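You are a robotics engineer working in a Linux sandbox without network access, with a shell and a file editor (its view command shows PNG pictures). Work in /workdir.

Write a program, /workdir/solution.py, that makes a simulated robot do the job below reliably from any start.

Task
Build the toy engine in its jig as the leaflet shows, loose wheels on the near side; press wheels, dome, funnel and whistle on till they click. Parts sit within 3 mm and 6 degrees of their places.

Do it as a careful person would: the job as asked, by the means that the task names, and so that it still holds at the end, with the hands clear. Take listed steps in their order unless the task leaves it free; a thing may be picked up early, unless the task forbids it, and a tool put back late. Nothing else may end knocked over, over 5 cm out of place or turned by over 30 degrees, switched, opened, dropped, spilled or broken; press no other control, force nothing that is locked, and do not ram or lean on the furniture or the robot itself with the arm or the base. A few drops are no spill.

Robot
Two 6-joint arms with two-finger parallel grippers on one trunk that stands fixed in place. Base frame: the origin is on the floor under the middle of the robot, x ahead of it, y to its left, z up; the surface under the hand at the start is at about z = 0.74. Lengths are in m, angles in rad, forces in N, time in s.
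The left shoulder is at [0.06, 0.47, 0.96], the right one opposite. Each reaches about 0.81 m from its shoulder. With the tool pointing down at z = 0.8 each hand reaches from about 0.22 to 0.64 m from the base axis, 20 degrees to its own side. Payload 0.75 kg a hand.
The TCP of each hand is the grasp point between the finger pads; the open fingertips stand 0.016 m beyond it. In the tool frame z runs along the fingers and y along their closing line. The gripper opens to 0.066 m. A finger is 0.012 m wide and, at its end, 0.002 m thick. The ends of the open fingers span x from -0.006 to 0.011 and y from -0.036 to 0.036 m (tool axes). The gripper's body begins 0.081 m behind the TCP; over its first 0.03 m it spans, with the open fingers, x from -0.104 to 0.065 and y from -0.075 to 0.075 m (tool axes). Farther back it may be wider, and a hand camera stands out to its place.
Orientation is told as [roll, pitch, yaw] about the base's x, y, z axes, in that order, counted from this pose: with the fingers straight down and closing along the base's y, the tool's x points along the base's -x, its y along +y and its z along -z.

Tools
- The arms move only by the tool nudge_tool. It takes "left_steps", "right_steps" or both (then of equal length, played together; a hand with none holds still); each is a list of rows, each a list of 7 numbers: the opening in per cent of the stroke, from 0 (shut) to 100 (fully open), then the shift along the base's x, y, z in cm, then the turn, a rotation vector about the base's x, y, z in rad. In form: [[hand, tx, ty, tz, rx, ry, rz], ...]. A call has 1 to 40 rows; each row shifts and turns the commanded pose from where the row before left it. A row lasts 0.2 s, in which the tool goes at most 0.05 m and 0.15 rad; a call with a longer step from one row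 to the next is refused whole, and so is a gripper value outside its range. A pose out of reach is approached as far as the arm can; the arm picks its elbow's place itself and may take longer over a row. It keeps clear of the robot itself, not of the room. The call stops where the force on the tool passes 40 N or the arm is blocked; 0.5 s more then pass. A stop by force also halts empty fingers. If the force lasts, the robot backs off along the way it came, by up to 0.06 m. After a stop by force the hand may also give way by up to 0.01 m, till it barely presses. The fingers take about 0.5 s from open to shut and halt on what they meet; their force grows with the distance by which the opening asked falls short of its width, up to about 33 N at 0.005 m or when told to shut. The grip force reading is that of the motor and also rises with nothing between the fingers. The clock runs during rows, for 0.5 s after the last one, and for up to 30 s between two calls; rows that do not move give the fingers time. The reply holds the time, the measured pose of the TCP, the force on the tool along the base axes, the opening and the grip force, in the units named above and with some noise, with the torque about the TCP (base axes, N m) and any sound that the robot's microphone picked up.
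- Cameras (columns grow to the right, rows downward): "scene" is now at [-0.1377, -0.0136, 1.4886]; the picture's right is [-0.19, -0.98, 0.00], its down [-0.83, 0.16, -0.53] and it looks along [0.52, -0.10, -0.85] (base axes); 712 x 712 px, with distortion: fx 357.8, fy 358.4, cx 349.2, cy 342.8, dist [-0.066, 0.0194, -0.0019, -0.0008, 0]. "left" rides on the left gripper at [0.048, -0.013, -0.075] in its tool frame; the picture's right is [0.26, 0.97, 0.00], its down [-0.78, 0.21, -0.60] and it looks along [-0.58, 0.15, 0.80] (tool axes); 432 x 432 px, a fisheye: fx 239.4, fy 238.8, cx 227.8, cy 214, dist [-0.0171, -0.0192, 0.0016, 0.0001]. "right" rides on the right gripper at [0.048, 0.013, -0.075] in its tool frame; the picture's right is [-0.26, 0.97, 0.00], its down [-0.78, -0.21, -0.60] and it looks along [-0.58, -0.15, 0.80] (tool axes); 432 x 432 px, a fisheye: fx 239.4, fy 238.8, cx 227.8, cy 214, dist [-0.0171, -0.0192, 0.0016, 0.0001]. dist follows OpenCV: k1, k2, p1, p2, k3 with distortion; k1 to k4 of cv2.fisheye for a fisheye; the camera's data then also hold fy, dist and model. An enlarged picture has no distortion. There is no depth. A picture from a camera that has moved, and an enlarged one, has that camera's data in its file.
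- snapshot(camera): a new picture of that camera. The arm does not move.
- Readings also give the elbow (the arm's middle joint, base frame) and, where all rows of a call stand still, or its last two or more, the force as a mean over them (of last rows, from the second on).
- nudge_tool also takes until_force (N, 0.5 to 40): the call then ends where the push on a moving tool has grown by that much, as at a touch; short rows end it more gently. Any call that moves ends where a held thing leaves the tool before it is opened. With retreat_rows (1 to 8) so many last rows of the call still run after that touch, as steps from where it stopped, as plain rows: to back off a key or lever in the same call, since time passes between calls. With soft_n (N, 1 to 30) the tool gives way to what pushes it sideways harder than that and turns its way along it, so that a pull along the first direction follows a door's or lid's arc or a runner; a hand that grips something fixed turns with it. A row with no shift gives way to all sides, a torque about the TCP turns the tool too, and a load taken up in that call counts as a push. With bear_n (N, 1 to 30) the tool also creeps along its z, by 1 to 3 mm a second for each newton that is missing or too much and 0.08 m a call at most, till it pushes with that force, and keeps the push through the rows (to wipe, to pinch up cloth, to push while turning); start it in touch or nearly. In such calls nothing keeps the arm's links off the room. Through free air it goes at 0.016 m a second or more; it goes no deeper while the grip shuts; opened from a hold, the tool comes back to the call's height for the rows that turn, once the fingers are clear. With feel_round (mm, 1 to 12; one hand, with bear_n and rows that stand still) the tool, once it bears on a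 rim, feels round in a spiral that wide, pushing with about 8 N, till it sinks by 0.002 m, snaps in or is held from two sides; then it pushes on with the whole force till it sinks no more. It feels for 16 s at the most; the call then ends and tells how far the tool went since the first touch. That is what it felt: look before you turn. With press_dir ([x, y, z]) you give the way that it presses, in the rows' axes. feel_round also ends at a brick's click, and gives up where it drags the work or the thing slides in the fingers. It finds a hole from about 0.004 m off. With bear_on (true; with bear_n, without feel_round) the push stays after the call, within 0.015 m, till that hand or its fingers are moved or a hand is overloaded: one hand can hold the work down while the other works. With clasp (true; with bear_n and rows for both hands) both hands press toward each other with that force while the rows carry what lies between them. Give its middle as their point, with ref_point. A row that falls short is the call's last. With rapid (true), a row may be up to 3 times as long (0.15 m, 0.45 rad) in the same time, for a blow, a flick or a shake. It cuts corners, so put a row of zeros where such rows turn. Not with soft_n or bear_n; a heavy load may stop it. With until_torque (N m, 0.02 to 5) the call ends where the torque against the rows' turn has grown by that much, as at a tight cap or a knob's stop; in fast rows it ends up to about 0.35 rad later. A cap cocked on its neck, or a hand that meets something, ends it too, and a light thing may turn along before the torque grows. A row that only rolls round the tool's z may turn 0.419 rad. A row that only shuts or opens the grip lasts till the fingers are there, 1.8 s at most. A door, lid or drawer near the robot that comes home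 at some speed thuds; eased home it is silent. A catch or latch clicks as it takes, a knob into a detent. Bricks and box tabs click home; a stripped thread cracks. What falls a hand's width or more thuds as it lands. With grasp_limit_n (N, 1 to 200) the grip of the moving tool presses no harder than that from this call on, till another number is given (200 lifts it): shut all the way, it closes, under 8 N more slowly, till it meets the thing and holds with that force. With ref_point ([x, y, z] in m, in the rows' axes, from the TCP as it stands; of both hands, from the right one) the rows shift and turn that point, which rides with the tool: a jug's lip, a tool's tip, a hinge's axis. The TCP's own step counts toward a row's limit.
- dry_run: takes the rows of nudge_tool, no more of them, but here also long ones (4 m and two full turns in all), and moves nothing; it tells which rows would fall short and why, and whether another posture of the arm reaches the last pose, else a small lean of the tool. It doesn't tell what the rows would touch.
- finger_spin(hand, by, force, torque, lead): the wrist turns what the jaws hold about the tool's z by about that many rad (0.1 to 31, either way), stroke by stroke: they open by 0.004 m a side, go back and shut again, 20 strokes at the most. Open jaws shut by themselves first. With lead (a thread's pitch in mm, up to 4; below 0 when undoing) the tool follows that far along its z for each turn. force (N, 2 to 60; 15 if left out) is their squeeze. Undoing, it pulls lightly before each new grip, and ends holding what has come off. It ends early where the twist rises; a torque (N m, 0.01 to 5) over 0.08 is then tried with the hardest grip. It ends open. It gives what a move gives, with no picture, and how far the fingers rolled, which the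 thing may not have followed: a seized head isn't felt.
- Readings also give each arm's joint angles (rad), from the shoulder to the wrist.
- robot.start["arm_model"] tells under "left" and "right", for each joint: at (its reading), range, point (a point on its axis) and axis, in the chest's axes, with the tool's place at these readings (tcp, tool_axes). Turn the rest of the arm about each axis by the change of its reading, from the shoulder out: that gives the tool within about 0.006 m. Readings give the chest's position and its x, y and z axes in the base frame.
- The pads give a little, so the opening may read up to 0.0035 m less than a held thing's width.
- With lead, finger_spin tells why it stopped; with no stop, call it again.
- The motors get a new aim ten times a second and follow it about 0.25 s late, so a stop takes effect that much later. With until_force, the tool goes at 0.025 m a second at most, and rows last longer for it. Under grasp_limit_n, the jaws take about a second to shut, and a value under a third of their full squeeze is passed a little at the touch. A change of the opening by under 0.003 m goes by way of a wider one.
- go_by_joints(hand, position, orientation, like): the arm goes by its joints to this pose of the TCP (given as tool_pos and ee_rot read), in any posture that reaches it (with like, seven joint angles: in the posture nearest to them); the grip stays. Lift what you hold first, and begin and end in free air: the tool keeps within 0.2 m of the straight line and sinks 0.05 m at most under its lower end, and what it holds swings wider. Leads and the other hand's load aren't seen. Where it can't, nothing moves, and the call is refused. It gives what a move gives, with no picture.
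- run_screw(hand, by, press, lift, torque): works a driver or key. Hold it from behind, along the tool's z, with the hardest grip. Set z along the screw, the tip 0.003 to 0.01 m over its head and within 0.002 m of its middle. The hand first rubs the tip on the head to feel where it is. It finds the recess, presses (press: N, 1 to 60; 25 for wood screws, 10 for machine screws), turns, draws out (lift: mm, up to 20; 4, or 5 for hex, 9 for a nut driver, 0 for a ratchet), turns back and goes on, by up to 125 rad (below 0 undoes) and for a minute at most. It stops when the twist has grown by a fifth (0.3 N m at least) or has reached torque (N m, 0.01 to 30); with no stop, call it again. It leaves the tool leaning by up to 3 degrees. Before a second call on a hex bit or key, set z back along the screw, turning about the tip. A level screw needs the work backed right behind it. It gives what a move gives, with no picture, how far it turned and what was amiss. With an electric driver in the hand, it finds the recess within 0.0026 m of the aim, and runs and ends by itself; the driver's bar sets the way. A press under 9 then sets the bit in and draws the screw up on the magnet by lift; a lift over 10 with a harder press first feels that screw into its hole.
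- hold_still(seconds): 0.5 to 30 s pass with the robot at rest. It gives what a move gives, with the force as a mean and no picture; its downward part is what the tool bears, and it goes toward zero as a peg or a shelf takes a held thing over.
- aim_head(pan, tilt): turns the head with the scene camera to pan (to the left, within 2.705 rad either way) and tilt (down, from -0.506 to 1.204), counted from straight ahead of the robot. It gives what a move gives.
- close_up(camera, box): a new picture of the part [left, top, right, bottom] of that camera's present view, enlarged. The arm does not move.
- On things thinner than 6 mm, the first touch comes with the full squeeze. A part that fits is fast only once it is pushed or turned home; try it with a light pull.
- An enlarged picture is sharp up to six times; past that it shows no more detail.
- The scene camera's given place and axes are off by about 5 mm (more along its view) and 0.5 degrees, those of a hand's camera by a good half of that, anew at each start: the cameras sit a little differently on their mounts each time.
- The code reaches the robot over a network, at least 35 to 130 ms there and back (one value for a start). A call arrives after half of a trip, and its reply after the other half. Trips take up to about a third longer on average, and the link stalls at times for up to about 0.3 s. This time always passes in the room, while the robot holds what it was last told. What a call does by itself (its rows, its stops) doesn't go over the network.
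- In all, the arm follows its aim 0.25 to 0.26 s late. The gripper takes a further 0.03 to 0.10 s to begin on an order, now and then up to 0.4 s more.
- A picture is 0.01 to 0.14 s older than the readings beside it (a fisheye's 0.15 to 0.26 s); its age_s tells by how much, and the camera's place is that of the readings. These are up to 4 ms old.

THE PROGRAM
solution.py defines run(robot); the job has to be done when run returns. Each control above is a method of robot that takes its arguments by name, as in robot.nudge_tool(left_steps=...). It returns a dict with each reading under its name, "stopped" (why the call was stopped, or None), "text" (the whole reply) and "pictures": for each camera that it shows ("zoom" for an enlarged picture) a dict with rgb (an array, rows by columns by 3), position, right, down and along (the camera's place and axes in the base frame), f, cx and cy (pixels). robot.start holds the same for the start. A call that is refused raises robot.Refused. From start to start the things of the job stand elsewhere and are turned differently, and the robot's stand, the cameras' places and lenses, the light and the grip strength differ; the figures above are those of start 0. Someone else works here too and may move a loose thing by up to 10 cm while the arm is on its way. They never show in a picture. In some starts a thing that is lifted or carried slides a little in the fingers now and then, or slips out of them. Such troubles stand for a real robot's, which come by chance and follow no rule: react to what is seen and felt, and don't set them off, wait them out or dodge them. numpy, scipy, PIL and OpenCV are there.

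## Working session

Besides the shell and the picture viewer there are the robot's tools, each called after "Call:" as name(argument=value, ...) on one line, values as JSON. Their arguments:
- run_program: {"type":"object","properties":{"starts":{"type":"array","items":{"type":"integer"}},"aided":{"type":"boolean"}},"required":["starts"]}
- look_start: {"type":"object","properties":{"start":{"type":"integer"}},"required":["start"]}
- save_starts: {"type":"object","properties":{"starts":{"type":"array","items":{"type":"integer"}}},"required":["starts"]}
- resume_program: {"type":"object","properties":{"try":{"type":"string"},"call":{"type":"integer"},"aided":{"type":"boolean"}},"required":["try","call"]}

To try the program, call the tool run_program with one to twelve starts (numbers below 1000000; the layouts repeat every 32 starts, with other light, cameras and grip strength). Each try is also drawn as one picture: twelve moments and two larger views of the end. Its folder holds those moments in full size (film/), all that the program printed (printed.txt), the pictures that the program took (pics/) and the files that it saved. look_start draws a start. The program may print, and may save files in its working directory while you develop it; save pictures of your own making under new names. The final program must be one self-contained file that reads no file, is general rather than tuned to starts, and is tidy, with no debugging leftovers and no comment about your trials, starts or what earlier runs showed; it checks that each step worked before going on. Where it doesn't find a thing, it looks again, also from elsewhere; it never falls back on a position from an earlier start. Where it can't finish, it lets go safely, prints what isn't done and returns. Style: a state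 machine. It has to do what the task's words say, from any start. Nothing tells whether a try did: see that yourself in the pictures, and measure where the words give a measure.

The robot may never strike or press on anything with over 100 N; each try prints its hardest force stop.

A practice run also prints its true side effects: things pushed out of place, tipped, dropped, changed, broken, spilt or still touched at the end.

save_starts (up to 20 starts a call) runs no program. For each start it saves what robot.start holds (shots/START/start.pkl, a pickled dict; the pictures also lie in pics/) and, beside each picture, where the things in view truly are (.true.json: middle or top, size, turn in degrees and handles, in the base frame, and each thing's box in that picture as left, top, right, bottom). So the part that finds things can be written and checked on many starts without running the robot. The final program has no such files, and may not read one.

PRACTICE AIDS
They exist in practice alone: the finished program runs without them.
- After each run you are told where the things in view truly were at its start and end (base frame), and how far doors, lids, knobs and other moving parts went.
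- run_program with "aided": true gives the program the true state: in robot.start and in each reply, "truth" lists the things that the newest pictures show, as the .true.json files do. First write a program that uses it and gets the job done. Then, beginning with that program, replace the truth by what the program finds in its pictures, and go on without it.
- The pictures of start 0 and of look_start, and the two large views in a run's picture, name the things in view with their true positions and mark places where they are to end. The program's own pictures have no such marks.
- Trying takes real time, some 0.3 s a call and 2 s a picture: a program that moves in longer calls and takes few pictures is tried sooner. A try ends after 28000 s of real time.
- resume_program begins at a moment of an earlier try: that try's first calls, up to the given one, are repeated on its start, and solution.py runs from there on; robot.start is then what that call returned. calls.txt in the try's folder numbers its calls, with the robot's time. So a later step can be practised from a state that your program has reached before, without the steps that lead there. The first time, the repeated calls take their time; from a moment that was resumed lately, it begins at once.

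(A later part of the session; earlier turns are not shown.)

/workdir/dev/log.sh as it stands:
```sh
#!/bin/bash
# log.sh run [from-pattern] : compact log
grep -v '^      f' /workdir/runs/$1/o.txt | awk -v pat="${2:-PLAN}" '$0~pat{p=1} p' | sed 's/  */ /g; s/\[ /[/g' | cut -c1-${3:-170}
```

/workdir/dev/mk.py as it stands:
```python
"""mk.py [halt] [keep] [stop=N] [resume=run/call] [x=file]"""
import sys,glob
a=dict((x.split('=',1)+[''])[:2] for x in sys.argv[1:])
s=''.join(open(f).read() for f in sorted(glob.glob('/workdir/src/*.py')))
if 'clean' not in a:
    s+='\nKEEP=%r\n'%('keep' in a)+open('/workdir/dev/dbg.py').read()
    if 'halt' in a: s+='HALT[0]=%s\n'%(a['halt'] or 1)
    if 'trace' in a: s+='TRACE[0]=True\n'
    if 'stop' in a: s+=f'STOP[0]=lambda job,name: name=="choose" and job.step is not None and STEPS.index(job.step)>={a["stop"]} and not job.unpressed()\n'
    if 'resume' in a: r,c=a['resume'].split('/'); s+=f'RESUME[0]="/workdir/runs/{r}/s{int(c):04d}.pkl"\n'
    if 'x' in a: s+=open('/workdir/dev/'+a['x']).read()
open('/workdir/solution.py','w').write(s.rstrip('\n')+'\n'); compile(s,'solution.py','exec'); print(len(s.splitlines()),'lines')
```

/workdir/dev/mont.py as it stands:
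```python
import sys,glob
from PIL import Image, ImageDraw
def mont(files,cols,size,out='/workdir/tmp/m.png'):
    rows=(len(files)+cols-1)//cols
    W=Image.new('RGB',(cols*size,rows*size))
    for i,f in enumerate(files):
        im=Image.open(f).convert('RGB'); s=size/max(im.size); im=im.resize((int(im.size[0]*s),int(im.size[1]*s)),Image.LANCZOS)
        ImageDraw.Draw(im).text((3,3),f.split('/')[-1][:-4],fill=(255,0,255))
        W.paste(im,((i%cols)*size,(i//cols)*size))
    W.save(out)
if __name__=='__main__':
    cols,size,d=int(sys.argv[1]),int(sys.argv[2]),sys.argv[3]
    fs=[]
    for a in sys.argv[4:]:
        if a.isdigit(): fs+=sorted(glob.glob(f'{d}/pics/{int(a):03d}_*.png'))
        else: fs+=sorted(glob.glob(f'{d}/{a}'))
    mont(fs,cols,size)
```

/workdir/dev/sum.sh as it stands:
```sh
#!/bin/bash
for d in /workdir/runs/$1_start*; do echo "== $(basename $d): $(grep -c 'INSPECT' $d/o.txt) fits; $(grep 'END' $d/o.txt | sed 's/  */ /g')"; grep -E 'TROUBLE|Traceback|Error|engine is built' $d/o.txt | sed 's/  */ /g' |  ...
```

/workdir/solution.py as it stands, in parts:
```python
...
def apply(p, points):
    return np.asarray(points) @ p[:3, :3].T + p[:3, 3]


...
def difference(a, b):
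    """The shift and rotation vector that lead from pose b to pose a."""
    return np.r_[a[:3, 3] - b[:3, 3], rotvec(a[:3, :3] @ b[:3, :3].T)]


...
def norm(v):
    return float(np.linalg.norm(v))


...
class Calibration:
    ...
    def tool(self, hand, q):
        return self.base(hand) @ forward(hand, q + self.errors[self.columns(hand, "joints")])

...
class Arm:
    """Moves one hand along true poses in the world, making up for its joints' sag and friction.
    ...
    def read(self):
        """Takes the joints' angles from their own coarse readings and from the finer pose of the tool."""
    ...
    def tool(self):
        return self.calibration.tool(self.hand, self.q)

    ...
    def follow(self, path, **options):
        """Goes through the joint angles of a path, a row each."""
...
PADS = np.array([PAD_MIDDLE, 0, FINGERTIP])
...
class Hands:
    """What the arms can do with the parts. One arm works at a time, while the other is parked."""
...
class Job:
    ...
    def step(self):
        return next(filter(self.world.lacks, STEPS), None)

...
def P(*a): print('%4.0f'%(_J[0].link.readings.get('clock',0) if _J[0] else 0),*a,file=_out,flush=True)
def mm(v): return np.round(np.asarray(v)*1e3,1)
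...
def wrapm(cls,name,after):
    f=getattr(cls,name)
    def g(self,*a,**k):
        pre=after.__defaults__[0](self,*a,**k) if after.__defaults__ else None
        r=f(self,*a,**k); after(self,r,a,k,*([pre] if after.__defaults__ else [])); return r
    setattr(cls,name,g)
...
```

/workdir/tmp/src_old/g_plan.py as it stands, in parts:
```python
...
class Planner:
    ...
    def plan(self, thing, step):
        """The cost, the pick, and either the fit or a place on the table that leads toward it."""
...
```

```bash
cd /workdir; dev/log.sh 042_start9 'PLAN.*axle at -52' 150 | head -60; cat dev/x1.py
```

```text
 274 PLAN s152 [the axle at -52 mm] axle at [444. 390.] left lean 0>0 w 8.0 cost 0.0+0.0 to [389. 116.] 3s
 274 PICK call 152 real 267
 288 locate axle v38 0.97/59 True [-1. 3.5 1.3 0. 0. 0. ]
 291 locate axle v39 0.99/70 True [0.2 0.2 0.4 0. 0. 0. ]
 292 settle n 0 [-0.2 -0. -0.1 5.1 -1.2 3.4]
 293 settle n 1 [-0.1 -0. -0.4 5.1 1.1 -2.9]
 294 gap 0.0 -> 6.6
 296 SET_DOWN call 163 real 280
 301 held v40 0.86 n 281 True [-0.6 0. 0. -4.1 -7.7 0.2] gap 6.6
 306 adv False n 4 end -1.5 miss [-1.2 -0.7 -2. -0.9 5.7 -2.6] lag [3.6 2.7 5. ]
 309 gap 30.0 -> 30.5
 311 locate axle v41 0.98/67 True [1.5 1.5 1.5 0. 0. 0. ]
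 311 PLAN s176 [the axle at -52 mm] axle at [390. 118.] right lean 63>27 w 8.0 cost 2.1+2.6 FIT 4s
 311 PICK call 176 real 297
 332 locate axle v42 1.00/47 True [0.4 -0.6 -0.3 0. 0. 0. ]
 335 locate axle v43 0.98/60 True [-0.1 0.2 0. 0. 0. 0. ]
 337 settle n 1 [-1. 0.3 0.7 -2.5 0.7 -1.6]
 342 settle n 6 [0.8 -0.1 0.9 -0.3 6.1 -6.5]
 344 gap 0.0 -> 6.7
 345 FIT call 194 real 319
 357 engine v44 0.83/202 [-0.8 -0.4 0.1]
 357 held v45 0.75 0.75 0.76 n 323 True [0.3 0.2 0.7 -0.4 -4.6 1.1] gap 6.7
 360 engine v46 0.81/182 [-0.6 -0.5 0.2]
 360 held v47 0.75 0.75 0.74 n 328 True [0.3 0.2 0.6 -0.2 -4.9 0.7] gap 6.7
 362 adv True n 1 end 49.5 miss [1. -1.2 -49.7 1.3 -1.6 -0.2] lag [-1.6 1.5 -0.2]
 363 settle n 1 [-0.2 0.3 -0.2 0.3 -2. 3.3]
 367 adv True n 4 end 42.0 miss [-0.5 0.6 -42.2 2.6 -1.5 0.8] lag [-0.9 0.4 0.1]
 371 adv True n 4 end 13.5 miss [0.1 -0.2 -13.2 -0.3 -4.8 -3.8] lag [-1. 0.5 -0.6]
 371 settle n 0 [0.1 -0.2 -0.2 -0.3 -4.8 -3.8]
 374 adv True n 4 end 6.0 miss [0.3 -0.3 -6.2 -2.2 -2.6 -0.7] lag [-1.4 1.2 0. ]
 375 adv True n 1 end 3.0 miss [0.1 -0.2 -3.2 -1.4 -2.2 -0.4] lag [-1.3 1.3 0.2]
 378 settle n 3 [-1.7 -0.1 -0.8 -0.7 -1.1 4.2]
 379 bear [-6. -0.02 0. ] moved [-0.3 -0.1 -0.2] F [0.7, 0.6, 4.7]
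 382 gap 24.9 -> 24.7
 383 INSPECT call 225 real 357
 383 TRUE the axle at -52 mm [(array([0., 60., 1.]), 88, -100.0)]
 384 engine v48 0.87/131 [-0.9 -0.4 0.6]
 384 axle v48 0.30/117 False tip [-34. -52. 33.] tilt 0.0
 384 TROUBLE the axle at -52 mm does not sit in its place
 384 RECOVER call 227 real 359
 384 SURVEY call 227 real 359
 390 survey missing [] fallen []
 390 PLAN s236 [the axle at -52 mm] axle at [493. -166.] right lean 63>27 w 8.0 cost 2.6+2.6 FIT 5s
 390 PICK call 236 real 386
 409 locate axle v57 0.94/47 True [0.4 1. -0.4 0. 0. 0. ]
 412 locate axle v58 0.94/50 True [-0.2 -0.5 0.7 0. 0. 0. ]
 413 settle n 0 [0.6 -0.2 -0.6 0. -3.5 -5.8]
 414 settle n 1 [-0.2 0.8 0.2 0.1 -3.7 -4. ]
 416 gap 0.0 -> 6.7
 417 FIT call 246 real 400
 427 engine v59 0.85/217 [-0.4 -0.4 0. ]
 427 held v60 0.75 0.75 0.76 n 272 True [0.1 0.4 0.3 -0.7 -3. 0.6] gap 6.3
 430 engine v61 0.83/187 [-0.6 -0.5 0. ]
 430 held v62 0.74 0.75 0.75 n 272 True [0.1 0.5 0.3 -1.3 -2.9 -0.2] gap 6.3
 433 adv True n 1 end 49.5 miss [1. 0.5 -48.8 4.1 -6.2 1.6] lag [-1.4 -1.1 -0.9]
 435 settle n 3 [-0.7 -0.1 0.4 1.7 0.6 -0.8]
 439 adv True n 5 end 42.0 miss [0.1 0.2 -41.6 0.5 2.1 -0.6] lag [0. 0.1 0.1]
 443 adv True n 4 end 13.5 miss [0.3 -0.9 -13.3 -0.2 -1.2 -2.4] lag [-0.8 0.6 0.2]
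 444 settle n 1 [-0.1 -0.3 -0.1 -1.2 -1.5 -1.5]
 448 adv True n 4 end 6.0 miss [0.7 0.2 -5. 2.4 -4. -2. ] lag [-1.3 0. -0.2]
def AX(): 
    j=_J[0]; p=apply(j.world.jig,(0,j.plan.step.y,.033)); t=[x for x in j.link.readings['truth'] if 'axle' in x['name']]
    if not t: return (0,0,90)
    x=min(t,key=lambda x:norm(np.array(x['centre'])[:2]-p[:2]-(.02,0))); return (round(x['centre'][0]*1e3),round(x['centre'][2]*1e3),x['tilt'])
N=[0]
def _rest_axle(s,level):
    arm=s.load.arm; rnd=np.random.default_rng(N[0]); J=inv(s.world.jig)
    pad=lambda: mm(apply(J@arm.tool,PADS)-apply(J@level,PADS))[::2]
    while N[0]<18:
        k=N[0]%3; N[0]+=1; dz=rnd.uniform(-.6,.6); dip,x,z,F,g=[(2.5,-3.2,.5,(5,0),0),(2.5,-3.2,.5,(5,0),1),(2.5,-3.2,1.,(7,0),1)][k]
        dipped=motion(np.r_[0,0,dz*MM,s.along(Y)*dip*DEG],apply(level,PADS))@level
        arm.glide(shifted(dipped,Z*3*MM)); c=_calls[0]
        arm.settle(shifted(dipped,s.along(np.array([x,0,z])*MM)),tolerance(.5,.6,.5,.015),PADS,tries=3); log=[_calls[0]-c,AX(),pad()]
        arm.bear(s.along(-F[0]*X-F[1]*Z),PADS); log+=[AX(),pad()]
        if g: arm.set_gap(0,g); log+=[AX()]
        arm.set_gap(.02); b=AX(); P('RELEASE',k,'%.1f'%dz,*log,'>',b)
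        if b[2]<80: s.load.thing.pose=s.load.place; s.way_out=arm.tool@BACK; s.load=None; s.world.things.remove(_J[0].plan.thing); raise Trouble('fell')
        t=shifted(level,s.along(-X*(3*MM-.02*np.radians(90-b[2]))+Z*(.05*np.radians(90-b[2])))); t=motion(np.r_[0,0,0,s.along(Y)*(90-b[2])*DEG],apply(t,PADS))@t; arm.glide(shifted(t,Z*.004)); arm.settle(t,tolerance(.5,.6,.5,.02),PADS); arm.set_gap(0)
        arm.glide(shifted(level,Z*.005)); s.look()
        level=pose(s.along(X*2.5*MM))@PLACE[0]@s.load.hold
        arm.settle(shifted(level,Z*.004),tolerance(.7,.6,.7,.02),PADS,3)
    raise Halt()
Hands.rest_axle=_rest_axle
PLACE=[None]; _look=Hands.look
def look(s,seat=None):
    if seat is not None: look.seat=seat
    r=_look(s,getattr(look,'seat',np.eye(4))); PLACE[0]=r[1]; return r
Hands.look=look
plan_ahead=lambda *a:None
```

```bash
cd /workdir; cat > dev/x3.py <<'EOF'
exec(open('/workdir/dev/x2.py').read())
A=[None]
def AX():
    j=_J[0]; p=apply(j.world.jig,(0,j.plan.step.y,.033)); t=[x for x in j.link.readings['truth'] if 'axle' in x['name'] and abs(x['centre'][1]-p[1])<.03]
    if not t: return None
    x=min(t,key=lambda x:norm(np.array(x['centre'])[:2]-p[:2]-(.02,0))); return (round(x['centre'][0]*1e3),round(x['centre'][1]*1e3),round(x['centre'][2]*1e3),x['tilt'],x['yaw'])
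_ra=Hands.rest_axle
def rest_axle(s,level):
    A[0]=level; P('A truth keys',[x for x in s.link.readings['truth'] if 'axle' in x['name']][:1],[x for x in s.link.readings['truth'] if 'chassis' in x['name'] or 'jig' in x['name']]); P('A start',AX()); _ra(s,level)
Hands.rest_axle=rest_axle
def _f(s,r,a,k):
    if A[0] is not None:
        g=s.calibration.tool(s.hand,s.goal); P('A pads',mm(apply(s.tool,PADS)-apply(A[0],PADS)),'rot',mm(difference(s.tool,A[0])[3:]).round(),'lag',mm(apply(g,PADS)-apply(s.tool,PADS)),'gap',mm(s.gap),AX())
wrapm(Arm,'follow',_f)
_sg=Arm.set_gap
def set_gap(s,o,g=200):
    if A[0] is not None:
        s.opening=o
        for _ in range(3): s.follow([s.goal],grasp_limit_n=g)
    else: _sg(s,o,g)
Arm.set_gap=set_gap
wrapm(Hands,'fit',lambda s,r,a,k: A.__setitem__(0,None))
EOF
python3 dev/mk.py halt=3 stop=3 x=x3.py; sed -i "s|exec(open('/workdir/dev/x2.py').read())||" solution.py; cat dev/x2.py >> solution.py
```

```text
2379 lines
```

Call:
run_program(starts=[9,4], aided=true)

```text
start 9: the program ran to its end; ended at 441 s after 286 calls; force stops 0; side effects: none; picture: runs/043_start9/film.png
truly, at the start (base frame, m): wheeled axle middle [0.5, -0.075, 0.773], turned 104.0 degrees; walnut keeper middle [0.231, 0.092, 0.749], turned 104.0 degrees; wheeled axle middle [0.265, 0.292, 0.773], turned -165.0 degrees; walnut keeper middle [0.453, 0.183, 0.749], turned 105.0 degrees; wheeled axle middle [0.447, 0.402, 0.773], turned 13.0 degrees; walnut keeper middle [0.498, 0.236, 0.749], turned -51.0 degrees; yellow buffer beam middle [0.291, 0.199, 0.75], turned -139.0 degrees; yellow buffer beam middle [0.355, 0.423, 0.75], turned 75.0 degrees; walnut footplate middle [0.278, -0.145, 0.745], turned -91.0 degrees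; green boiler middle [0.568, -0.319, 0.762], turned 9.0 degrees; black smokebox middle [0.252, -0.37, 0.762], turned -126.0 degrees; blue cab middle [0.493, -0.45, 0.773], turned 51.0 degrees; white cab roof middle [0.352, -0.315, 0.745], turned -87.0 degrees; loose red wheel middle [0.494, 0.076, 0.746], turned -79.0 degrees; loose red wheel middle [0.301, 0.108, 0.746], turned -118.0 degrees; loose red wheel middle [0.339, 0.302, 0.746], turned 137.0 degrees
truly, at the end (base frame, m): wheeled axle middle [0.429, -0.1, 0.774], turned -87.0 degrees; walnut keeper middle [0.231, 0.092, 0.749], turned 104.0 degrees; wheeled axle middle [0.498, -0.054, 0.773], turned -157.0 degrees; walnut keeper middle [0.453, 0.183, 0.749], turned 105.0 degrees; wheeled axle middle [0.495, -0.15, 0.773], turned 131.0 degrees; walnut keeper middle [0.498, 0.236, 0.749], turned -51.0 degrees; yellow buffer beam middle [0.291, 0.199, 0.75], turned -139.0 degrees; yellow buffer beam middle [0.355, 0.423, 0.75], turned 75.0 degrees; walnut footplate middle [0.278, -0.145, 0.745], turned -91.0 degrees; green boiler middle [0.568, -0.319, 0.762], turned 9.0 degrees; black smokebox middle [0.252, -0.37, 0.762], turned -126.0 degrees; blue cab middle [0.493, -0.45, 0.773], turned 51.0 degrees; white cab roof middle [0.352, -0.315, 0.745], turned -87.0 degrees; loose red wheel middle [0.494, 0.076, 0.746], turned -79.0 degrees; loose red wheel middle [0.301, 0.108, 0.746], turned -118.0 degrees; loose red wheel middle [0.339, 0.302, 0.746], turned 137.0 degrees
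Setback: the axle at +0 mm does not sit in its place.
Setback: the axle at -52 mm does not sit in its place.

start 4: the program ran to its end; ended at 374 s after 238 calls; force stops 0; side effects: none; picture: runs/043_start4/film.png
truly, at the start (base frame, m): wheeled axle middle [0.247, 0.157, 0.773], turned 136.0 degrees; walnut keeper middle [0.268, -0.26, 0.749], turned 47.0 degrees; wheeled axle middle [0.458, 0.253, 0.773], turned -13.0 degrees; walnut keeper middle [0.398, 0.063, 0.749], turned -20.0 degrees; wheeled axle middle [0.42, 0.345, 0.773], turned 151.0 degrees; walnut keeper middle [0.548, -0.02, 0.749], turned -146.0 degrees; yellow buffer beam middle [0.236, 0.067, 0.75], turned -17.0 degrees; yellow buffer beam middle [0.594, -0.122, 0.75], turned 84.0 degrees; walnut footplate middle [0.324, -0.086, 0.745], turned -95.0 degrees; green boiler middle [0.668, -0.414, 0.762], turned -119.0 degrees; black smokebox middle [0.242, -0.592, 0.762], turned 157.0 degrees; blue cab middle [0.583, -0.182, 0.773], turned -75.0 degrees; white cab roof middle [0.489, -0.497, 0.745], turned 30.0 degrees; loose red wheel middle [0.506, 0.12, 0.746], turned 81.0 degrees; loose red wheel middle [0.333, 0.111, 0.746], turned -104.0 degrees; loose red wheel middle [0.578, 0.094, 0.746], turned -13.0 degrees
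truly, at the end (base frame, m): wheeled axle middle [0.429, -0.098, 0.774], turned 93.0 degrees; walnut keeper middle [0.268, -0.26, 0.749], turned 47.0 degrees; wheeled axle middle [0.43, -0.202, 0.775], turned 84.0 degrees; walnut keeper middle [0.398, 0.063, 0.749], turned -20.0 degrees; wheeled axle middle [0.428, -0.149, 0.773], turned -90.0 degrees; walnut keeper middle [0.548, -0.02, 0.749], turned -146.0 degrees; yellow buffer beam middle [0.236, 0.067, 0.75], turned -17.0 degrees; yellow buffer beam middle [0.594, -0.122, 0.75], turned 84.0 degrees; walnut footplate middle [0.324, -0.086, 0.745], turned -95.0 degrees; green boiler middle [0.668, -0.414, 0.762], turned -119.0 degrees; black smokebox middle [0.242, -0.592, 0.762], turned 157.0 degrees; blue cab middle [0.583, -0.182, 0.773], turned -75.0 degrees; white cab roof middle [0.489, -0.497, 0.745], turned 30.0 degrees; loose red wheel middle [0.506, 0.12, 0.746], turned 81.0 degrees; loose red wheel middle [0.333, 0.111, 0.746], turned -104.0 degrees; loose red wheel middle [0.578, 0.094, 0.746], turned -13.0 degrees
```

```bash
cd /workdir; grep -m1 'A truth' runs/043_start9/o.txt | cut -c1-700; for s in 9 4; do echo == $s; grep -E '^ *[0-9]+ (A pads|A start|TRUE|TROUBLE)|FIT [0-9]+s' runs/043_start$s/o.txt | sed 's/  */ /g; s/\[ /[/g; s/^ *[0-9]* //; s/A pads//' | cut -c1-130 ; done
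```

```text
 195 A truth keys [{'name': 'wheeled axle', 'centre': [0.5, -0.075, 0.773], 'size': [0.044, 0.044, 0.066], 'yaw': 104.0, 'tilt': 0, 'foot_top_z': [0.74, 0.806]}] []
== 9
PLAN s58 [the axle at +52 mm] axle at [264. 282.] left lean 45>45 w 8.0 cost 1.0+1.2 FIT 3s
A start (431, -48, 775, 90, -90.0)
 [0.8 0.2 1.1] rot [6. 40. -5.] lag [1.7 -0.2 1.9] gap 6.6 (430, -48, 773, 89, -91.0)
 [1.2 -0.3 1.5] rot [-10. 53. 4.] lag [0.2 -0. 0.5] gap 6.6 (430, -49, 773, 89, -91.0)
 [0.9 -0.2 0.9] rot [-5. 51. -2.] lag [-1.4 0. -0.7] gap 6.6 (430, -49, 773, 89, -91.0)
 [0.5 0.2 0.2] rot [0. 46. -4.] lag [-2.6 -0.1 -1.2] gap 6.6 (430, -48, 773, 90, -91.0)
 [-0.2 -0.2 0.4] rot [-2. 44. -3.] lag [-4.6 -2.2 -1.6] gap 6.6 (429, -49, 773, 90, -90.0)
 [-4.4 -3. 0.4] rot [-3. 44. -10.] lag [-0.4 0.6 -1.6] gap 24.6 (430, -49, 775, 84, -96.0)
 [-4.4 -2.9 0.6] rot [-2. 43. -9.] lag [-0.4 0.5 -1.9] gap 24.6 (430, -49, 775, 84, -96.0)
 [-4.5 -3. 0.8] rot [-3. 44. -10.] lag [-0.3 0.6 -2.1] gap 24.6 (430, -49, 775, 84, -96.0)
 [-22.3 0. 17.5] rot [2. 49. -3.] lag [1.2 -0.2 4.4] gap 24.6 (430, -49, 775, 84, -96.0)
TRUE the axle at +52 mm [(array([2., 8., 2.]), 84, -96.0)]
PLAN s105 [the axle at +0 mm] axle at [498. -84.] right lean 54>39 w 8.0 cost 1.4+0.9 FIT 1s
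A start (431, -101, 776, 90, -89.0)
 [4.4 -0. 2.7] rot [3. 37. 0.] lag [-1.9 0. 0.3] gap 6.7 (434, -101, 775, 88, -96.0)
 [0.6 -0.8 0.6] rot [2. 43. -6.] lag [-3.2 0.8 -0.6] gap 6.7 (430, -101, 773, 90, -90.0)
 [-0.5 -1. 0.4] rot [-4. 44. -4.] lag [-3.6 1.6 -1.4] gap 6.7 (429, -101, 773, 90, -90.0)
 [-0.5 -0.4 0.1] rot [0. 44. -4.] lag [-4.1 1.8 -2. ] gap 6.7 (429, -101, 773, 91, -88.0)
 [-0.4 0.6 0.1] rot [7. 41. -7.] lag [-3.6 0.2 -1.7] gap 6.7 (429, -100, 773, 91, -87.0)
 [-0.6 0.6 0.1] rot [6. 43. -5.] lag [-3.5 0.2 -1.6] gap 24.7 (500, -93, 773, 0, -118.0)
 [-0.6 0.6 0.1] rot [6. 43. -5.] lag [-3.5 0.2 -1.6] gap 24.7 (500, -93, 773, 0, -118.0)
 [-0.6 0.7 0.1] rot [6. 43. -5.] lag [-3.5 0.1 -1.6] gap 24.7 (500, -93, 773, 0, -118.0)
 [-17.6 4.6 15.7] rot [5. 40. 3.] lag [0.5 2.1 8.6] gap 24.7 (500, -93, 773, 0, -118.0)
TRUE the axle at +0 mm [(array([3., 60., 3.]), 82, -97.0)]
TROUBLE the axle at +0 mm does not sit in its place
PLAN s162 [the axle at +0 mm] axle at [498. -102.] right lean 54>39 w 8.0 cost 1.5+0.9 FIT 1s
A start (432, -101, 776, 91, -91.0)
 [2. -0.1 1.3] rot [-2. 40. 5.] lag [0.5 0.1 1.7] gap 6.8 (431, -100, 773, 89, -88.0)
 [1.1 0.6 1.4] rot [7. 46. 1.] lag [-1.3 -0.3 0.3] gap 6.8 (431, -100, 773, 89, -88.0)
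 [0.5 0.4 1.1] rot [11. 47. -1.] lag [-2.5 -0.8 -0.9] gap 6.8 (430, -100, 773, 89, -88.0)
 [0. 0.4 1.2] rot [10. 45. 1.] lag [-3.2 -1.2 -2.1] gap 6.8 (429, -100, 773, 89, -88.0)
 [-0.2 0.7 0.4] rot [14. 43. 5.] lag [-3.1 0.8 -0.8] gap 6.8 (429, -100, 773, 90, -90.0)
 [-0.4 0.7 0.3] rot [13. 44. 6.] lag [-3. 0.8 -0.7] gap 22.5 (429, -100, 773, 90, -90.0)
 [-0.3 0.7 0.3] rot [13. 44. 6.] lag [-3.1 0.8 -0.7] gap 22.5 (429, -100, 773, 90, -90.0)
 [-0.3 0.7 0.3] rot [13. 44. 6.] lag [-3.1 0.8 -0.7] gap 22.5 (429, -100, 773, 90, -90.0)
 [-17.6 3.2 16.1] rot [9. 49. 13.] lag [0.7 3.4 8.5] gap 22.5 (429, -100, 773, 90, -90.0)
TRUE the axle at +0 mm [(array([1., 9., 0.]), 90, -90.0)]
PLAN s235 [the axle at -52 mm] axle at [389. 117.] right lean 63>27 w 8.0 cost 2.1+2.7 FIT 2s
A start (433, -153, 775, 91, 89.0)
 [2.5 -1.3 3.1] rot [-0. 44. 3.] lag [-0. 1.3 -0.1] gap 6.4 (433, -153, 774, 88, 91.0)
 [1.7 -0.2 1.2] rot [1. 45. -10.] lag [-2.2 1.7 -1.5] gap 6.4 (432, -153, 773, 90, 90.0)
 [1.6 -0.3 0.9] rot [-2. 44. -3.] lag [-4.6 2.1 -2.8] gap 6.4 (432, -152, 773, 91, 89.0)
 [1.2 -0.1 0.6] rot [-1. 43. -7.] lag [-6.5 2.1 -3.7] gap 6.4 (431, -153, 774, 92, 88.0)
 [0.5 -0.2 0.5] rot [-2. 45. -7.] lag [-2.4 0.5 -1.8] gap 6.4 (431, -153, 774, 93, 87.0)
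 [1. 0.3 1.1] rot [1. 41. -11.] lag [-2.9 0. -2.5] gap 11.8 (495, -150, 773, 0, 131.0)
 [1. 0.4 1.2] rot [1. 41. -11.] lag [-2.9 -0.1 -2.6] gap 11.8 (495, -150, 773, 0, 131.0)
 [1. 0.4 1.4] rot [1. 41. -11.] lag [-2.9 -0.1 -2.7] gap 11.8 (495, -150, 773, 0, 131.0)
 [-14.2 0.5 24.5] rot [-8. 52. 4.] lag [2.3 -0.6 3.3] gap 11.8 (495, -150, 773, 0, 131.0)
TRUE the axle at -52 mm [(array([1., 61., 1.]), 88, -87.0)]
TROUBLE the axle at -52 mm does not sit in its place
== 4
PLAN s55 [the axle at +52 mm] axle at [254. 157.] right lean 45>45 w 8.0 cost 1.0+1.2 FIT 3s
PLAN s59 [the axle at +52 mm] axle at [328. 220.] left lean 45>47 w 8.0 cost 1.0+1.4 FIT 2s
A start (428, -99, 775, 90, 90.0)
 [2.8 1. 1.3] rot [4. 45. -2.] lag [-0.3 -1. 1.7] gap 6.6 (428, -98, 774, 88, 94.0)
 [2.7 0.7 1.5] rot [-2. 46. 2.] lag [-3.7 -1.7 -0.2] gap 6.6 (428, -98, 774, 88, 94.0)
 [2.6 0.7 1.4] rot [-3. 43. 3.] lag [-6.9 -2.3 -2. ] gap 6.6 (428, -98, 774, 88, 94.0)
 [2.5 0.9 1.2] rot [0. 41. 1.] lag [-10.1 -3.2 -3.6] gap 6.6 (428, -98, 774, 88, 93.0)
 [2.6 1.3 1.1] rot [6. 42. -4.] lag [-6.3 -3.4 -1.2] gap 6.6 (428, -97, 774, 88, 93.0)
 [-2.9 -2. 1.4] rot [6. 42. -14.] lag [-0.9 -0.2 -1.5] gap 19.7 (428, -97, 774, 89, 93.0)
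 [-2.9 -2. 1.6] rot [6. 42. -14.] lag [-0.9 -0.1 -1.7] gap 19.7 (428, -97, 774, 89, 93.0)
 [-2.9 -2.1 1.7] rot [6. 42. -14.] lag [-0.9 -0.1 -1.8] gap 19.7 (428, -97, 774, 89, 93.0)
 [-20.5 4.1 20.5] rot [-2. 43. -10.] lag [2.7 2.8 2. ] gap 19.7 (428, -97, 774, 89, 93.0)
TRUE the axle at +52 mm [(array([-9., 3., 1.]), 89, 93.0)]
PLAN s113 [the axle at +0 mm] axle at [430. 345.] left lean 54>46 w 8.0 cost 1.4+2.2 FIT 2s
A start (429, -150, 775, 90, -90.0)
 [1.8 0.1 0.8] rot [-1. 40. -2.] lag [0.7 -0.1 2.2] gap 6.3 (429, -150, 773, 89, -90.0)
 [0.9 0.5 1.5] rot [3. 52. -2.] lag [-0.9 -0.9 0.9] gap 6.3 (428, -150, 774, 88, -91.0)
 [1. 0.3 1.4] rot [-3. 50. 2.] lag [-2.5 -1.2 -0.5] gap 6.3 (428, -150, 774, 88, -90.0)
 [0.8 0.3 1.6] rot [-3. 50. 1.] lag [-4. -1.5 -2.1] gap 6.3 (428, -150, 774, 88, -90.0)
 [0.8 0.7 1.2] rot [2. 50. -5.] lag [-7.3 -3.6 -1.2] gap 6.3 (428, -149, 773, 89, -91.0)
 [-8.7 -3.1 -1.3] rot [0. 59. -17.] lag [2.2 0.2 1.3] gap 19.4 (428, -149, 773, 89, -90.0)
 [-8.8 -3.1 -1.1] rot [-0. 59. -17.] lag [2.3 0.2 1.1] gap 19.4 (428, -149, 773, 89, -90.0)
 [-8.8 -3.1 -0.8] rot [-0. 59. -17.] lag [2.3 0.2 0.8] gap 19.4 (428, -149, 773, 89, -90.0)
 [-13.2 13.1 22.9] rot [2. 50. 1.] lag [-2.6 -0.1 0.2] gap 19.4 (428, -149, 773, 89, -90.0)
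TRUE the axle at +0 mm [(array([-8., 3., 0.]), 89, -90.0)]
PLAN s192 [the axle at -52 mm] axle at [278. 198.] right lean 54>39 w 8.0 cost 1.5+1.0 FIT 1s
A start (431, -202, 776, 91, 92.0)
 [2.3 0. 1.9] rot [5. 43. -7.] lag [0.2 -0. 1.1] gap 6.2 (431, -202, 773, 89, 89.0)
 [1.7 -0.4 1.2] rot [2. 44. -1.] lag [-2.2 0.3 -0.4] gap 6.2 (431, -202, 773, 89, 90.0)
 [0.2 -0.4 0.7] rot [1. 45. -2.] lag [-3.1 0.7 -1.5] gap 6.2 (429, -202, 773, 90, 91.0)
 [-0.1 -0.3 0.7] rot [2. 44. -5.] lag [-3.8 0.9 -2.6] gap 6.2 (429, -202, 773, 90, 91.0)
 [-0.4 -0.1 0.6] rot [5. 44. -7.] lag [-2.2 0.1 -1.6] gap 6.2 (429, -202, 773, 90, 91.0)
 [-0.5 0. 0.3] rot [6. 44. -6.] lag [-2.1 -0.1 -1.3] gap 22.4 (430, -202, 775, 83, 84.0)
 [-0.6 -0.1 0.4] rot [6. 44. -6.] lag [-2. 0.1 -1.4] gap 22.4 (430, -202, 775, 83, 84.0)
 [-0.6 -0.1 0.4] rot [6. 44. -6.] lag [-2. 0.1 -1.4] gap 22.4 (430, -202, 775, 83, 84.0)
 [-19.5 7.2 21.1] rot [5. 51. -2.] lag [2.1 -1.3 3.5] gap 22.4 (430, -202, 775, 83, 84.0)
TRUE the axle at -52 mm [(array([-6., 2., 2.]), 83, 84.0)]
```

```bash
cd /workdir; for s in 5 15 7; do echo == $s; grep -E 'PRESS call [0-9]+$| T |PINCH|locate (wheel|axle)|TRUE the wheel|TROUBLE' runs/042_start$s/o.txt | awk '/PRESS/{p=1} p||/TRUE/' | sed 's/  */ /g; s/\[ /[/g; s/^ *[0-9]* //; s/array//' | cut -c1-130 | head -$([ $s = 7 ] && echo 42 || echo 34); done
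```

```text
== 5
TRUE the wheel at +0 mm [(([4., -13., -1.]), 90, 90.0)]
TRUE the wheel at +52 mm [(([3., -13., 0.]), 90, 87.0)]
TRUE the wheel at -52 mm [(([3., -13., -1.]), 91, -91.0)]
PRESS call 366
locate wheel v112 0.73/48 True [-0.7 -0.6 0. 0. 0. 0. ]
locate axle v112 1.00/7 False [0. 0. 0. 0. 0. 0.]
T set [25.6 58.7 -36.3 36.1] [(5, 773, 90), (-23, 772, 90)]
T set [25.9 55.1 -36.2 33.2] [(6, 773, 90), (-23, 772, 90)]
T [-2. 0. -2.] [25.8 54.9 -36.2 32.6] [(6, 773, 90), (-23, 773, 90)]
T set [25.8 54.6 -36.2 32.3] [(6, 773, 89), (-23, 773, 89)]
T [-4. 0. -5.] [26.8 54.4 -35.1 31.7] [(6, 774, 87), (-23, 775, 87)]
T [-4. 0. -8.] [27.1 53.9 -34.5 30.6] [(6, 774, 86), (-23, 776, 86)]
T [-4. 0. -12.] [27.1 53.7 -34.4 29.9] [(6, 774, 86), (-23, 776, 87)]
T gap 64.8 [26.6 54. -33.8 30.5] [(5, 774, 86), (-22, 776, 86)]
T [0. 0. 0.] [24. 55.5 -32.9 32.7] [(6, 773, 90), (-21, 773, 90)]
T gap 66.3 [26.6 57.2 -34.9 32.5] [(6, 773, 90), (-21, 773, 90)]
PINCH (12, 9) the wheel at +0 mm True [(6, 773, 90), (-21, 773, 90)]
PRESS call 385
locate wheel v113 0.72/50 True [-0.9 -0.8 -0.3 0. 0. 0. ]
locate axle v113 1.00/8 False [0. 0. 0. 0. 0. 0.]
T set [25.4 58.5 -37.1 36.4] [(6, 773, 90), (-24, 773, 90)]
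T set [25.5 55.6 -37. 33.5] [(6, 773, 90), (-24, 773, 90)]
T [-2. 0. -2.] [25.8 55.1 -36.7 33. ] [(6, 773, 89), (-24, 773, 89)]
T set [25.3 54.9 -37.1 32.6] [(6, 773, 90), (-25, 773, 90)]
T [-4. 0. -5.] [25.2 54.7 -37.1 32.1] [(5, 773, 90), (-25, 773, 90)]
T [-4. 1. -8.] [25. 54.7 -37.1 31.8] [(5, 773, 89), (-25, 773, 90)]
T [-4. 1. -12.] [25.4 54.2 -36.6 30.8] [(5, 773, 88), (-25, 774, 89)]
T gap 63.3 [24.1 54.1 -35. 31.6] [(4, 773, 90), (-24, 773, 90)]
T [0. 0. 0.] [23.1 55.2 -34.2 33.1] [(6, 773, 90), (-23, 773, 90)]
T gap 65.9 [25.4 56.6 -36. 32.8] [(6, 773, 90), (-23, 772, 90)]
PINCH (12, 9) the wheel at +52 mm False [(6, 773, 90), (-23, 772, 90)]
locate wheel v114 0.68/57 True [1.5 0.2 -0.3 0. 0. 0. ]
locate axle v114 0.00/0 False [0. 0. 0. 0. 0. 0.]
T set [27.9 58.4 -34.1 36.4] [(6, 773, 90), (-23, 772, 90)]
== 15
TRUE the wheel at +0 mm [(([-4., -0., -1.]), 90, -90.0)]
TRUE the wheel at +52 mm [(([-5., -1., 0.]), 90, -91.0)]
TRUE the wheel at -52 mm [(([-6., -0., 0.]), 95, 94.0)]
PRESS call 502
locate wheel v143 0.90/51 True [-1.3 -0.5 -0.7 0. 0. 0. ]
locate axle v143 1.00/9 False [0. 0. 0. 0. 0. 0.]
T set [24.4 58.6 -37.8 36.7] [(-4, 773, 90), (-33, 773, 90)]
T set [24.6 55.5 -37.7 33.4] [(-4, 773, 90), (-33, 773, 90)]
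T [-2. 0. -2.] [24.4 55.6 -37.9 33.5] [(-4, 773, 90), (-33, 773, 90)]
T set [24.2 55.5 -38.1 33.6] [(-4, 773, 90), (-34, 773, 90)]
T [-4. 0. -5.] [24.2 54.8 -38.1 32.8] [(-4, 773, 90), (-34, 773, 90)]
T [-4. 1. -8.] [24.2 54.4 -38. 32.4] [(-5, 773, 89), (-34, 773, 89)]
T [-4. 1. -12.] [25.4 53.7 -36.6 31.3] [(-4, 774, 87), (-33, 775, 88)]
T gap 63.3 [24.3 54.2 -35. 32.6] [(-5, 773, 89), (-32, 773, 89)]
T [0. 0. 0.] [21.4 55.3 -34.9 35. ] [(-4, 773, 90), (-31, 773, 90)]
T gap 65.9 [24.2 56.8 -37.5 34.5] [(-4, 773, 90), (-31, 773, 90)]
PINCH (12, 9) the wheel at +52 mm True [(-4, 773, 90), (-31, 773, 90)]
PRESS call 523
locate wheel v144 0.67/51 True [-0.6 0.3 0.5 0. 0. 0. ]
locate axle v144 0.00/0 False [0. 0. 0. 0. 0. 0.]
T set [25.9 57.6 -36.3 35.8] [(1, 773, 90), (-30, 772, 92)]
T set [26.1 55. -35.9 32.9] [(1, 773, 90), (-30, 772, 92)]
T [-2. -0. -2.] [23.8 50.4 -38.3 28.5] [(2, 773, 90), (-30, 772, 90)]
T set [27.2 56.1 -34.8 33.8] [(2, 773, 90), (-30, 772, 90)]
T [-4. -0. -5.] [22.5 47.8 -39.8 26.3] [(2, 773, 90), (-30, 772, 91)]
T [-4. -0. -8.] [23.4 40.7 -39.1 19.1] [(2, 773, 90), (-30, 772, 91)]
T [-4. -0. -12.] [25.1 37.7 -37.4 16. ] [(3, 774, 84), (-30, 777, 89)]
T gap 62.7 [26.5 35.1 -32.6 14.4] [(5, 778, 65), (-30, 761, 95)]
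T [0. 0. 0.] [26.5 35.4 -32.2 14.7] [(6, 779, 62), (-29, 762, 94)]
T gap 65.9 [28.3 36.3 -33.8 14.3] [(17, 778, 44), (-29, 761, 93)]
PINCH (12, 9) the wheel at -52 mm False [(-29, 761, 93)]
locate wheel v145 0.44/52 False [0. 0. 0. 0. 0. 0.]
PRESS call 555
locate wheel v153 0.45/48 False [0. 0. 0. 0. 0. 0.]
== 7
TRUE the wheel at +0 mm [(([6., 1., -1.]), 90, 89.0)]
TRUE the wheel at +52 mm [(([4., 1., 0.]), 90, -95.0)]
TRUE the wheel at -52 mm [(([6., 1., -1.]), 90, -91.0)]
PRESS call 364
locate wheel v106 0.81/58 True [-0. -1.2 -0.4 0. 0. 0. ]
locate axle v106 0.00/0 False [0. 0. 0. 0. 0. 0.]
T set [26.3 58.2 -36.3 36.4] [(6, 773, 90), (-22, 772, 90)]
T set [26.7 55.5 -35.9 33.7] [(6, 773, 90), (-22, 772, 90)]
T [-2. 0. -2.] [26.5 55.1 -36.1 33.3] [(6, 773, 90), (-22, 772, 90)]
T set [25.8 54.7 -36.8 33. ] [(6, 773, 89), (-23, 773, 90)]
T [-4. 0. -5.] [25.7 54.3 -36.8 32.2] [(6, 773, 89), (-23, 773, 90)]
T [-4. 1. -8.] [26.2 53.8 -36.3 31.6] [(5, 774, 87), (-23, 775, 87)]
T [-4. 1. -12.] [26.4 53.4 -35.9 30.8] [(5, 774, 86), (-23, 775, 87)]
T gap 64.6 [26. 53.5 -34.7 31.4] [(5, 774, 87), (-22, 775, 87)]
T [0. 0. 0.] [22.6 54.6 -34.6 33.8] [(5, 773, 90), (-22, 773, 90)]
T gap 65.7 [25.8 56.4 -35.8 33.8] [(5, 773, 90), (-22, 773, 90)]
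PINCH (12, 9) the wheel at +52 mm True [(5, 773, 90), (-22, 773, 90)]
PRESS call 386
locate wheel v107 0.74/50 True [-1.3 -0.6 -0.2 0. 0. 0. ]
locate axle v107 1.00/4 False [0. 0. 0. 0. 0. 0.]
T set [27.5 57.5 -34.4 35.4] [(8, 773, 90), (-21, 772, 90)]
T set [27.1 55.4 -35. 33.8] [(8, 773, 90), (-21, 772, 90)]
T [-2. -0. -2.] [27.6 54.8 -34.5 33.2] [(8, 773, 89), (-21, 773, 90)]
T set [28. 54.4 -34. 32.6] [(8, 774, 87), (-21, 775, 88)]
T [-4. -0. -5.] [28.4 54. -33.5 32. ] [(8, 774, 86), (-21, 776, 88)]
T [-4. -0. -8.] [28.3 53.9 -33.5 31.7] [(8, 774, 86), (-21, 776, 88)]
T [-4. -0. -12.] [28.1 53.8 -33.6 31.3] [(8, 774, 86), (-21, 776, 89)]
T gap 64.2 [26.5 53.9 -33.7 31.8] [(6, 774, 87), (-21, 775, 87)]
T [0. 0. 0.] [24.5 55.4 -33.5 34.1] [(6, 773, 90), (-21, 773, 90)]
T gap 65.9 [27.2 56.3 -34.6 33.6] [(6, 773, 90), (-21, 773, 90)]
PINCH (12, 9) the wheel at +0 mm True [(6, 773, 90), (-21, 773, 90)]
PRESS call 407
locate wheel v108 0.75/54 True [-1.3 -0.5 -1. 0. 0. 0. ]
locate axle v108 1.00/5 False [0. 0. 0. 0. 0. 0.]
T set [25.7 58.5 -36.5 36.6] [(7, 773, 90), (-22, 772, 90)]
T set [28. 56.6 -34.1 34.3] [(7, 773, 90), (-21, 772, 90)]
T [-2. -0. -2.] [26.7 54.8 -35.4 32.7] [(7, 773, 90), (-21, 772, 90)]
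T set [26.1 55. -36.2 33.4] [(7, 773, 90), (-21, 773, 90)]
T [-4. -0. -5.] [24.9 54.4 -37.4 32.8] [(7, 773, 90), (-22, 773, 90)]
T [-4. -0. -8.] [25.9 54.1 -36.4 32.2] [(7, 774, 87), (-22, 774, 87)]
T [-4. -0. -12.] [27.4 53.5 -34.8 31.4] [(7, 775, 84), (-22, 778, 87)]
T gap 63.9 [27. 53.3 -33.2 31.8] [(7, 775, 84), (-21, 777, 90)]
```

```bash
cd /workdir; dev/log.sh 042_start15 'PLAN' 150 | grep -B26 -A8 'TRUE the wheel at -52' | cut -c1-140; python3 dev/mont.py 3 430 runs/042_start15 v142.jpg v143.jpg v144.jpg
```

```text
 601 locate wheel v110 1.00/56 True [-0.3 -0. 1.7 0. 0. 0. ]
 604 locate wheel v111 1.00/73 True [0.3 0.3 0. 0. 0. 0. ]
 605 settle n 0 [-1.2 0.1 -0.5 -1.9 -1.6 1.6]
 606 settle n 1 [0. 0.1 -0.4 -4. 0.4 1.4]
 607 gap 0.0 -> 42.8
 609 FIT call 432 real 582
 618 engine v112 0.78/283 [-0.2 -0.7 0.1]
 618 held v112 0.98 n 47 True [0.1 0.2 0.3 -0.2 2.8 -1. ] gap 42.8
 618 axle v113 0.76/413 True tip [-32.7 -52.1 36.1] tilt 4.2
 621 settle n 1 [0.8 -0.5 0.6 1.7 -1.1 3.1]
 622 bore v115 0.59/98 True tip in wheel [0.7 -0.5 -9.8] in jig [-32.5 -51.9 36.4]
 624 bore v117 0.69/157 True tip in wheel [-0.5 0.2 -5.6] in jig [-32.4 -51.9 36.4]
 627 bore v119 0.59/161 True tip in wheel [0.2 0.3 -2.2] in jig [-32.4 -51.9 36.3]
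 629 bore v121 0.29/155 True tip in wheel [0.6 0.7 -0.8] in jig [-32.4 -51.9 36.3]
 632 bore v123 0.39/148 True tip in wheel [0.7 -0.9 -0.8] in jig [-32.4 -51.9 36.3]
 634 bore v125 0.43/146 True tip in wheel [0.1 -0.7 -1.1] in jig [-32.2 -51.6 35.5]
 637 bore v127 0.16/161 False tip in wheel [-1.3 1. 0.1] in jig [-32.2 -51.6 35.5]
 639 bore v129 0.26/184 True tip in wheel [-0.4 -0.1 0.7] in jig [-32.2 -51.6 35.5]
 642 bore v131 0.18/179 False tip in wheel [0.6 1. 2.3] in jig [-32.2 -51.6 35.5]
 644 bore v133 0.16/165 False tip in wheel [2.4 -0.3 2.1] in jig [-32.2 -51.6 35.5]
 647 bore v135 0.16/171 False tip in wheel [2. -0.8 2.1] in jig [-32.2 -51.6 35.5]
 649 bore v137 0.13/184 False tip in wheel [1.5 -1. 2.2] in jig [-32.2 -51.6 35.5]
 652 bore v139 0.11/178 False tip in wheel [-0.7 -0.5 2.9] in jig [-32.2 -51.6 35.5]
 654 bore v141 0.23/192 False tip in wheel [-1.5 0.2 3.3] in jig [-32.2 -51.6 35.5]
 661 gap 50.6 -> 50.7
 662 INSPECT call 500 real 659
 662 TRUE the wheel at -52 mm [(array([-6., -0., 0.]), 95, 94.0)]
 664 engine v142 0.77/294 [-0.1 0.1 0. ]
 664 locate wheel v142 0.91/46 True [3.2 -0.1 -1.4 0. 0. 0. ]
 664 PRESS call 502
 672 engine v143 0.78/464 [-0.3 -0.4 0.1]
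 672 locate wheel v143 0.90/51 True [-1.3 -0.5 -0.7 0. 0. 0. ]
 672 locate axle v143 1.00/9 False [0. 0. 0. 0. 0. 0.]
 676 settle n 4 [-0.2 0.5 -0.7 -7.4 -0.5 -0.7]
 676 T set [24.4 58.6 -37.8 36.7] [(-4, 773, 90), (-33, 773, 90)]
```

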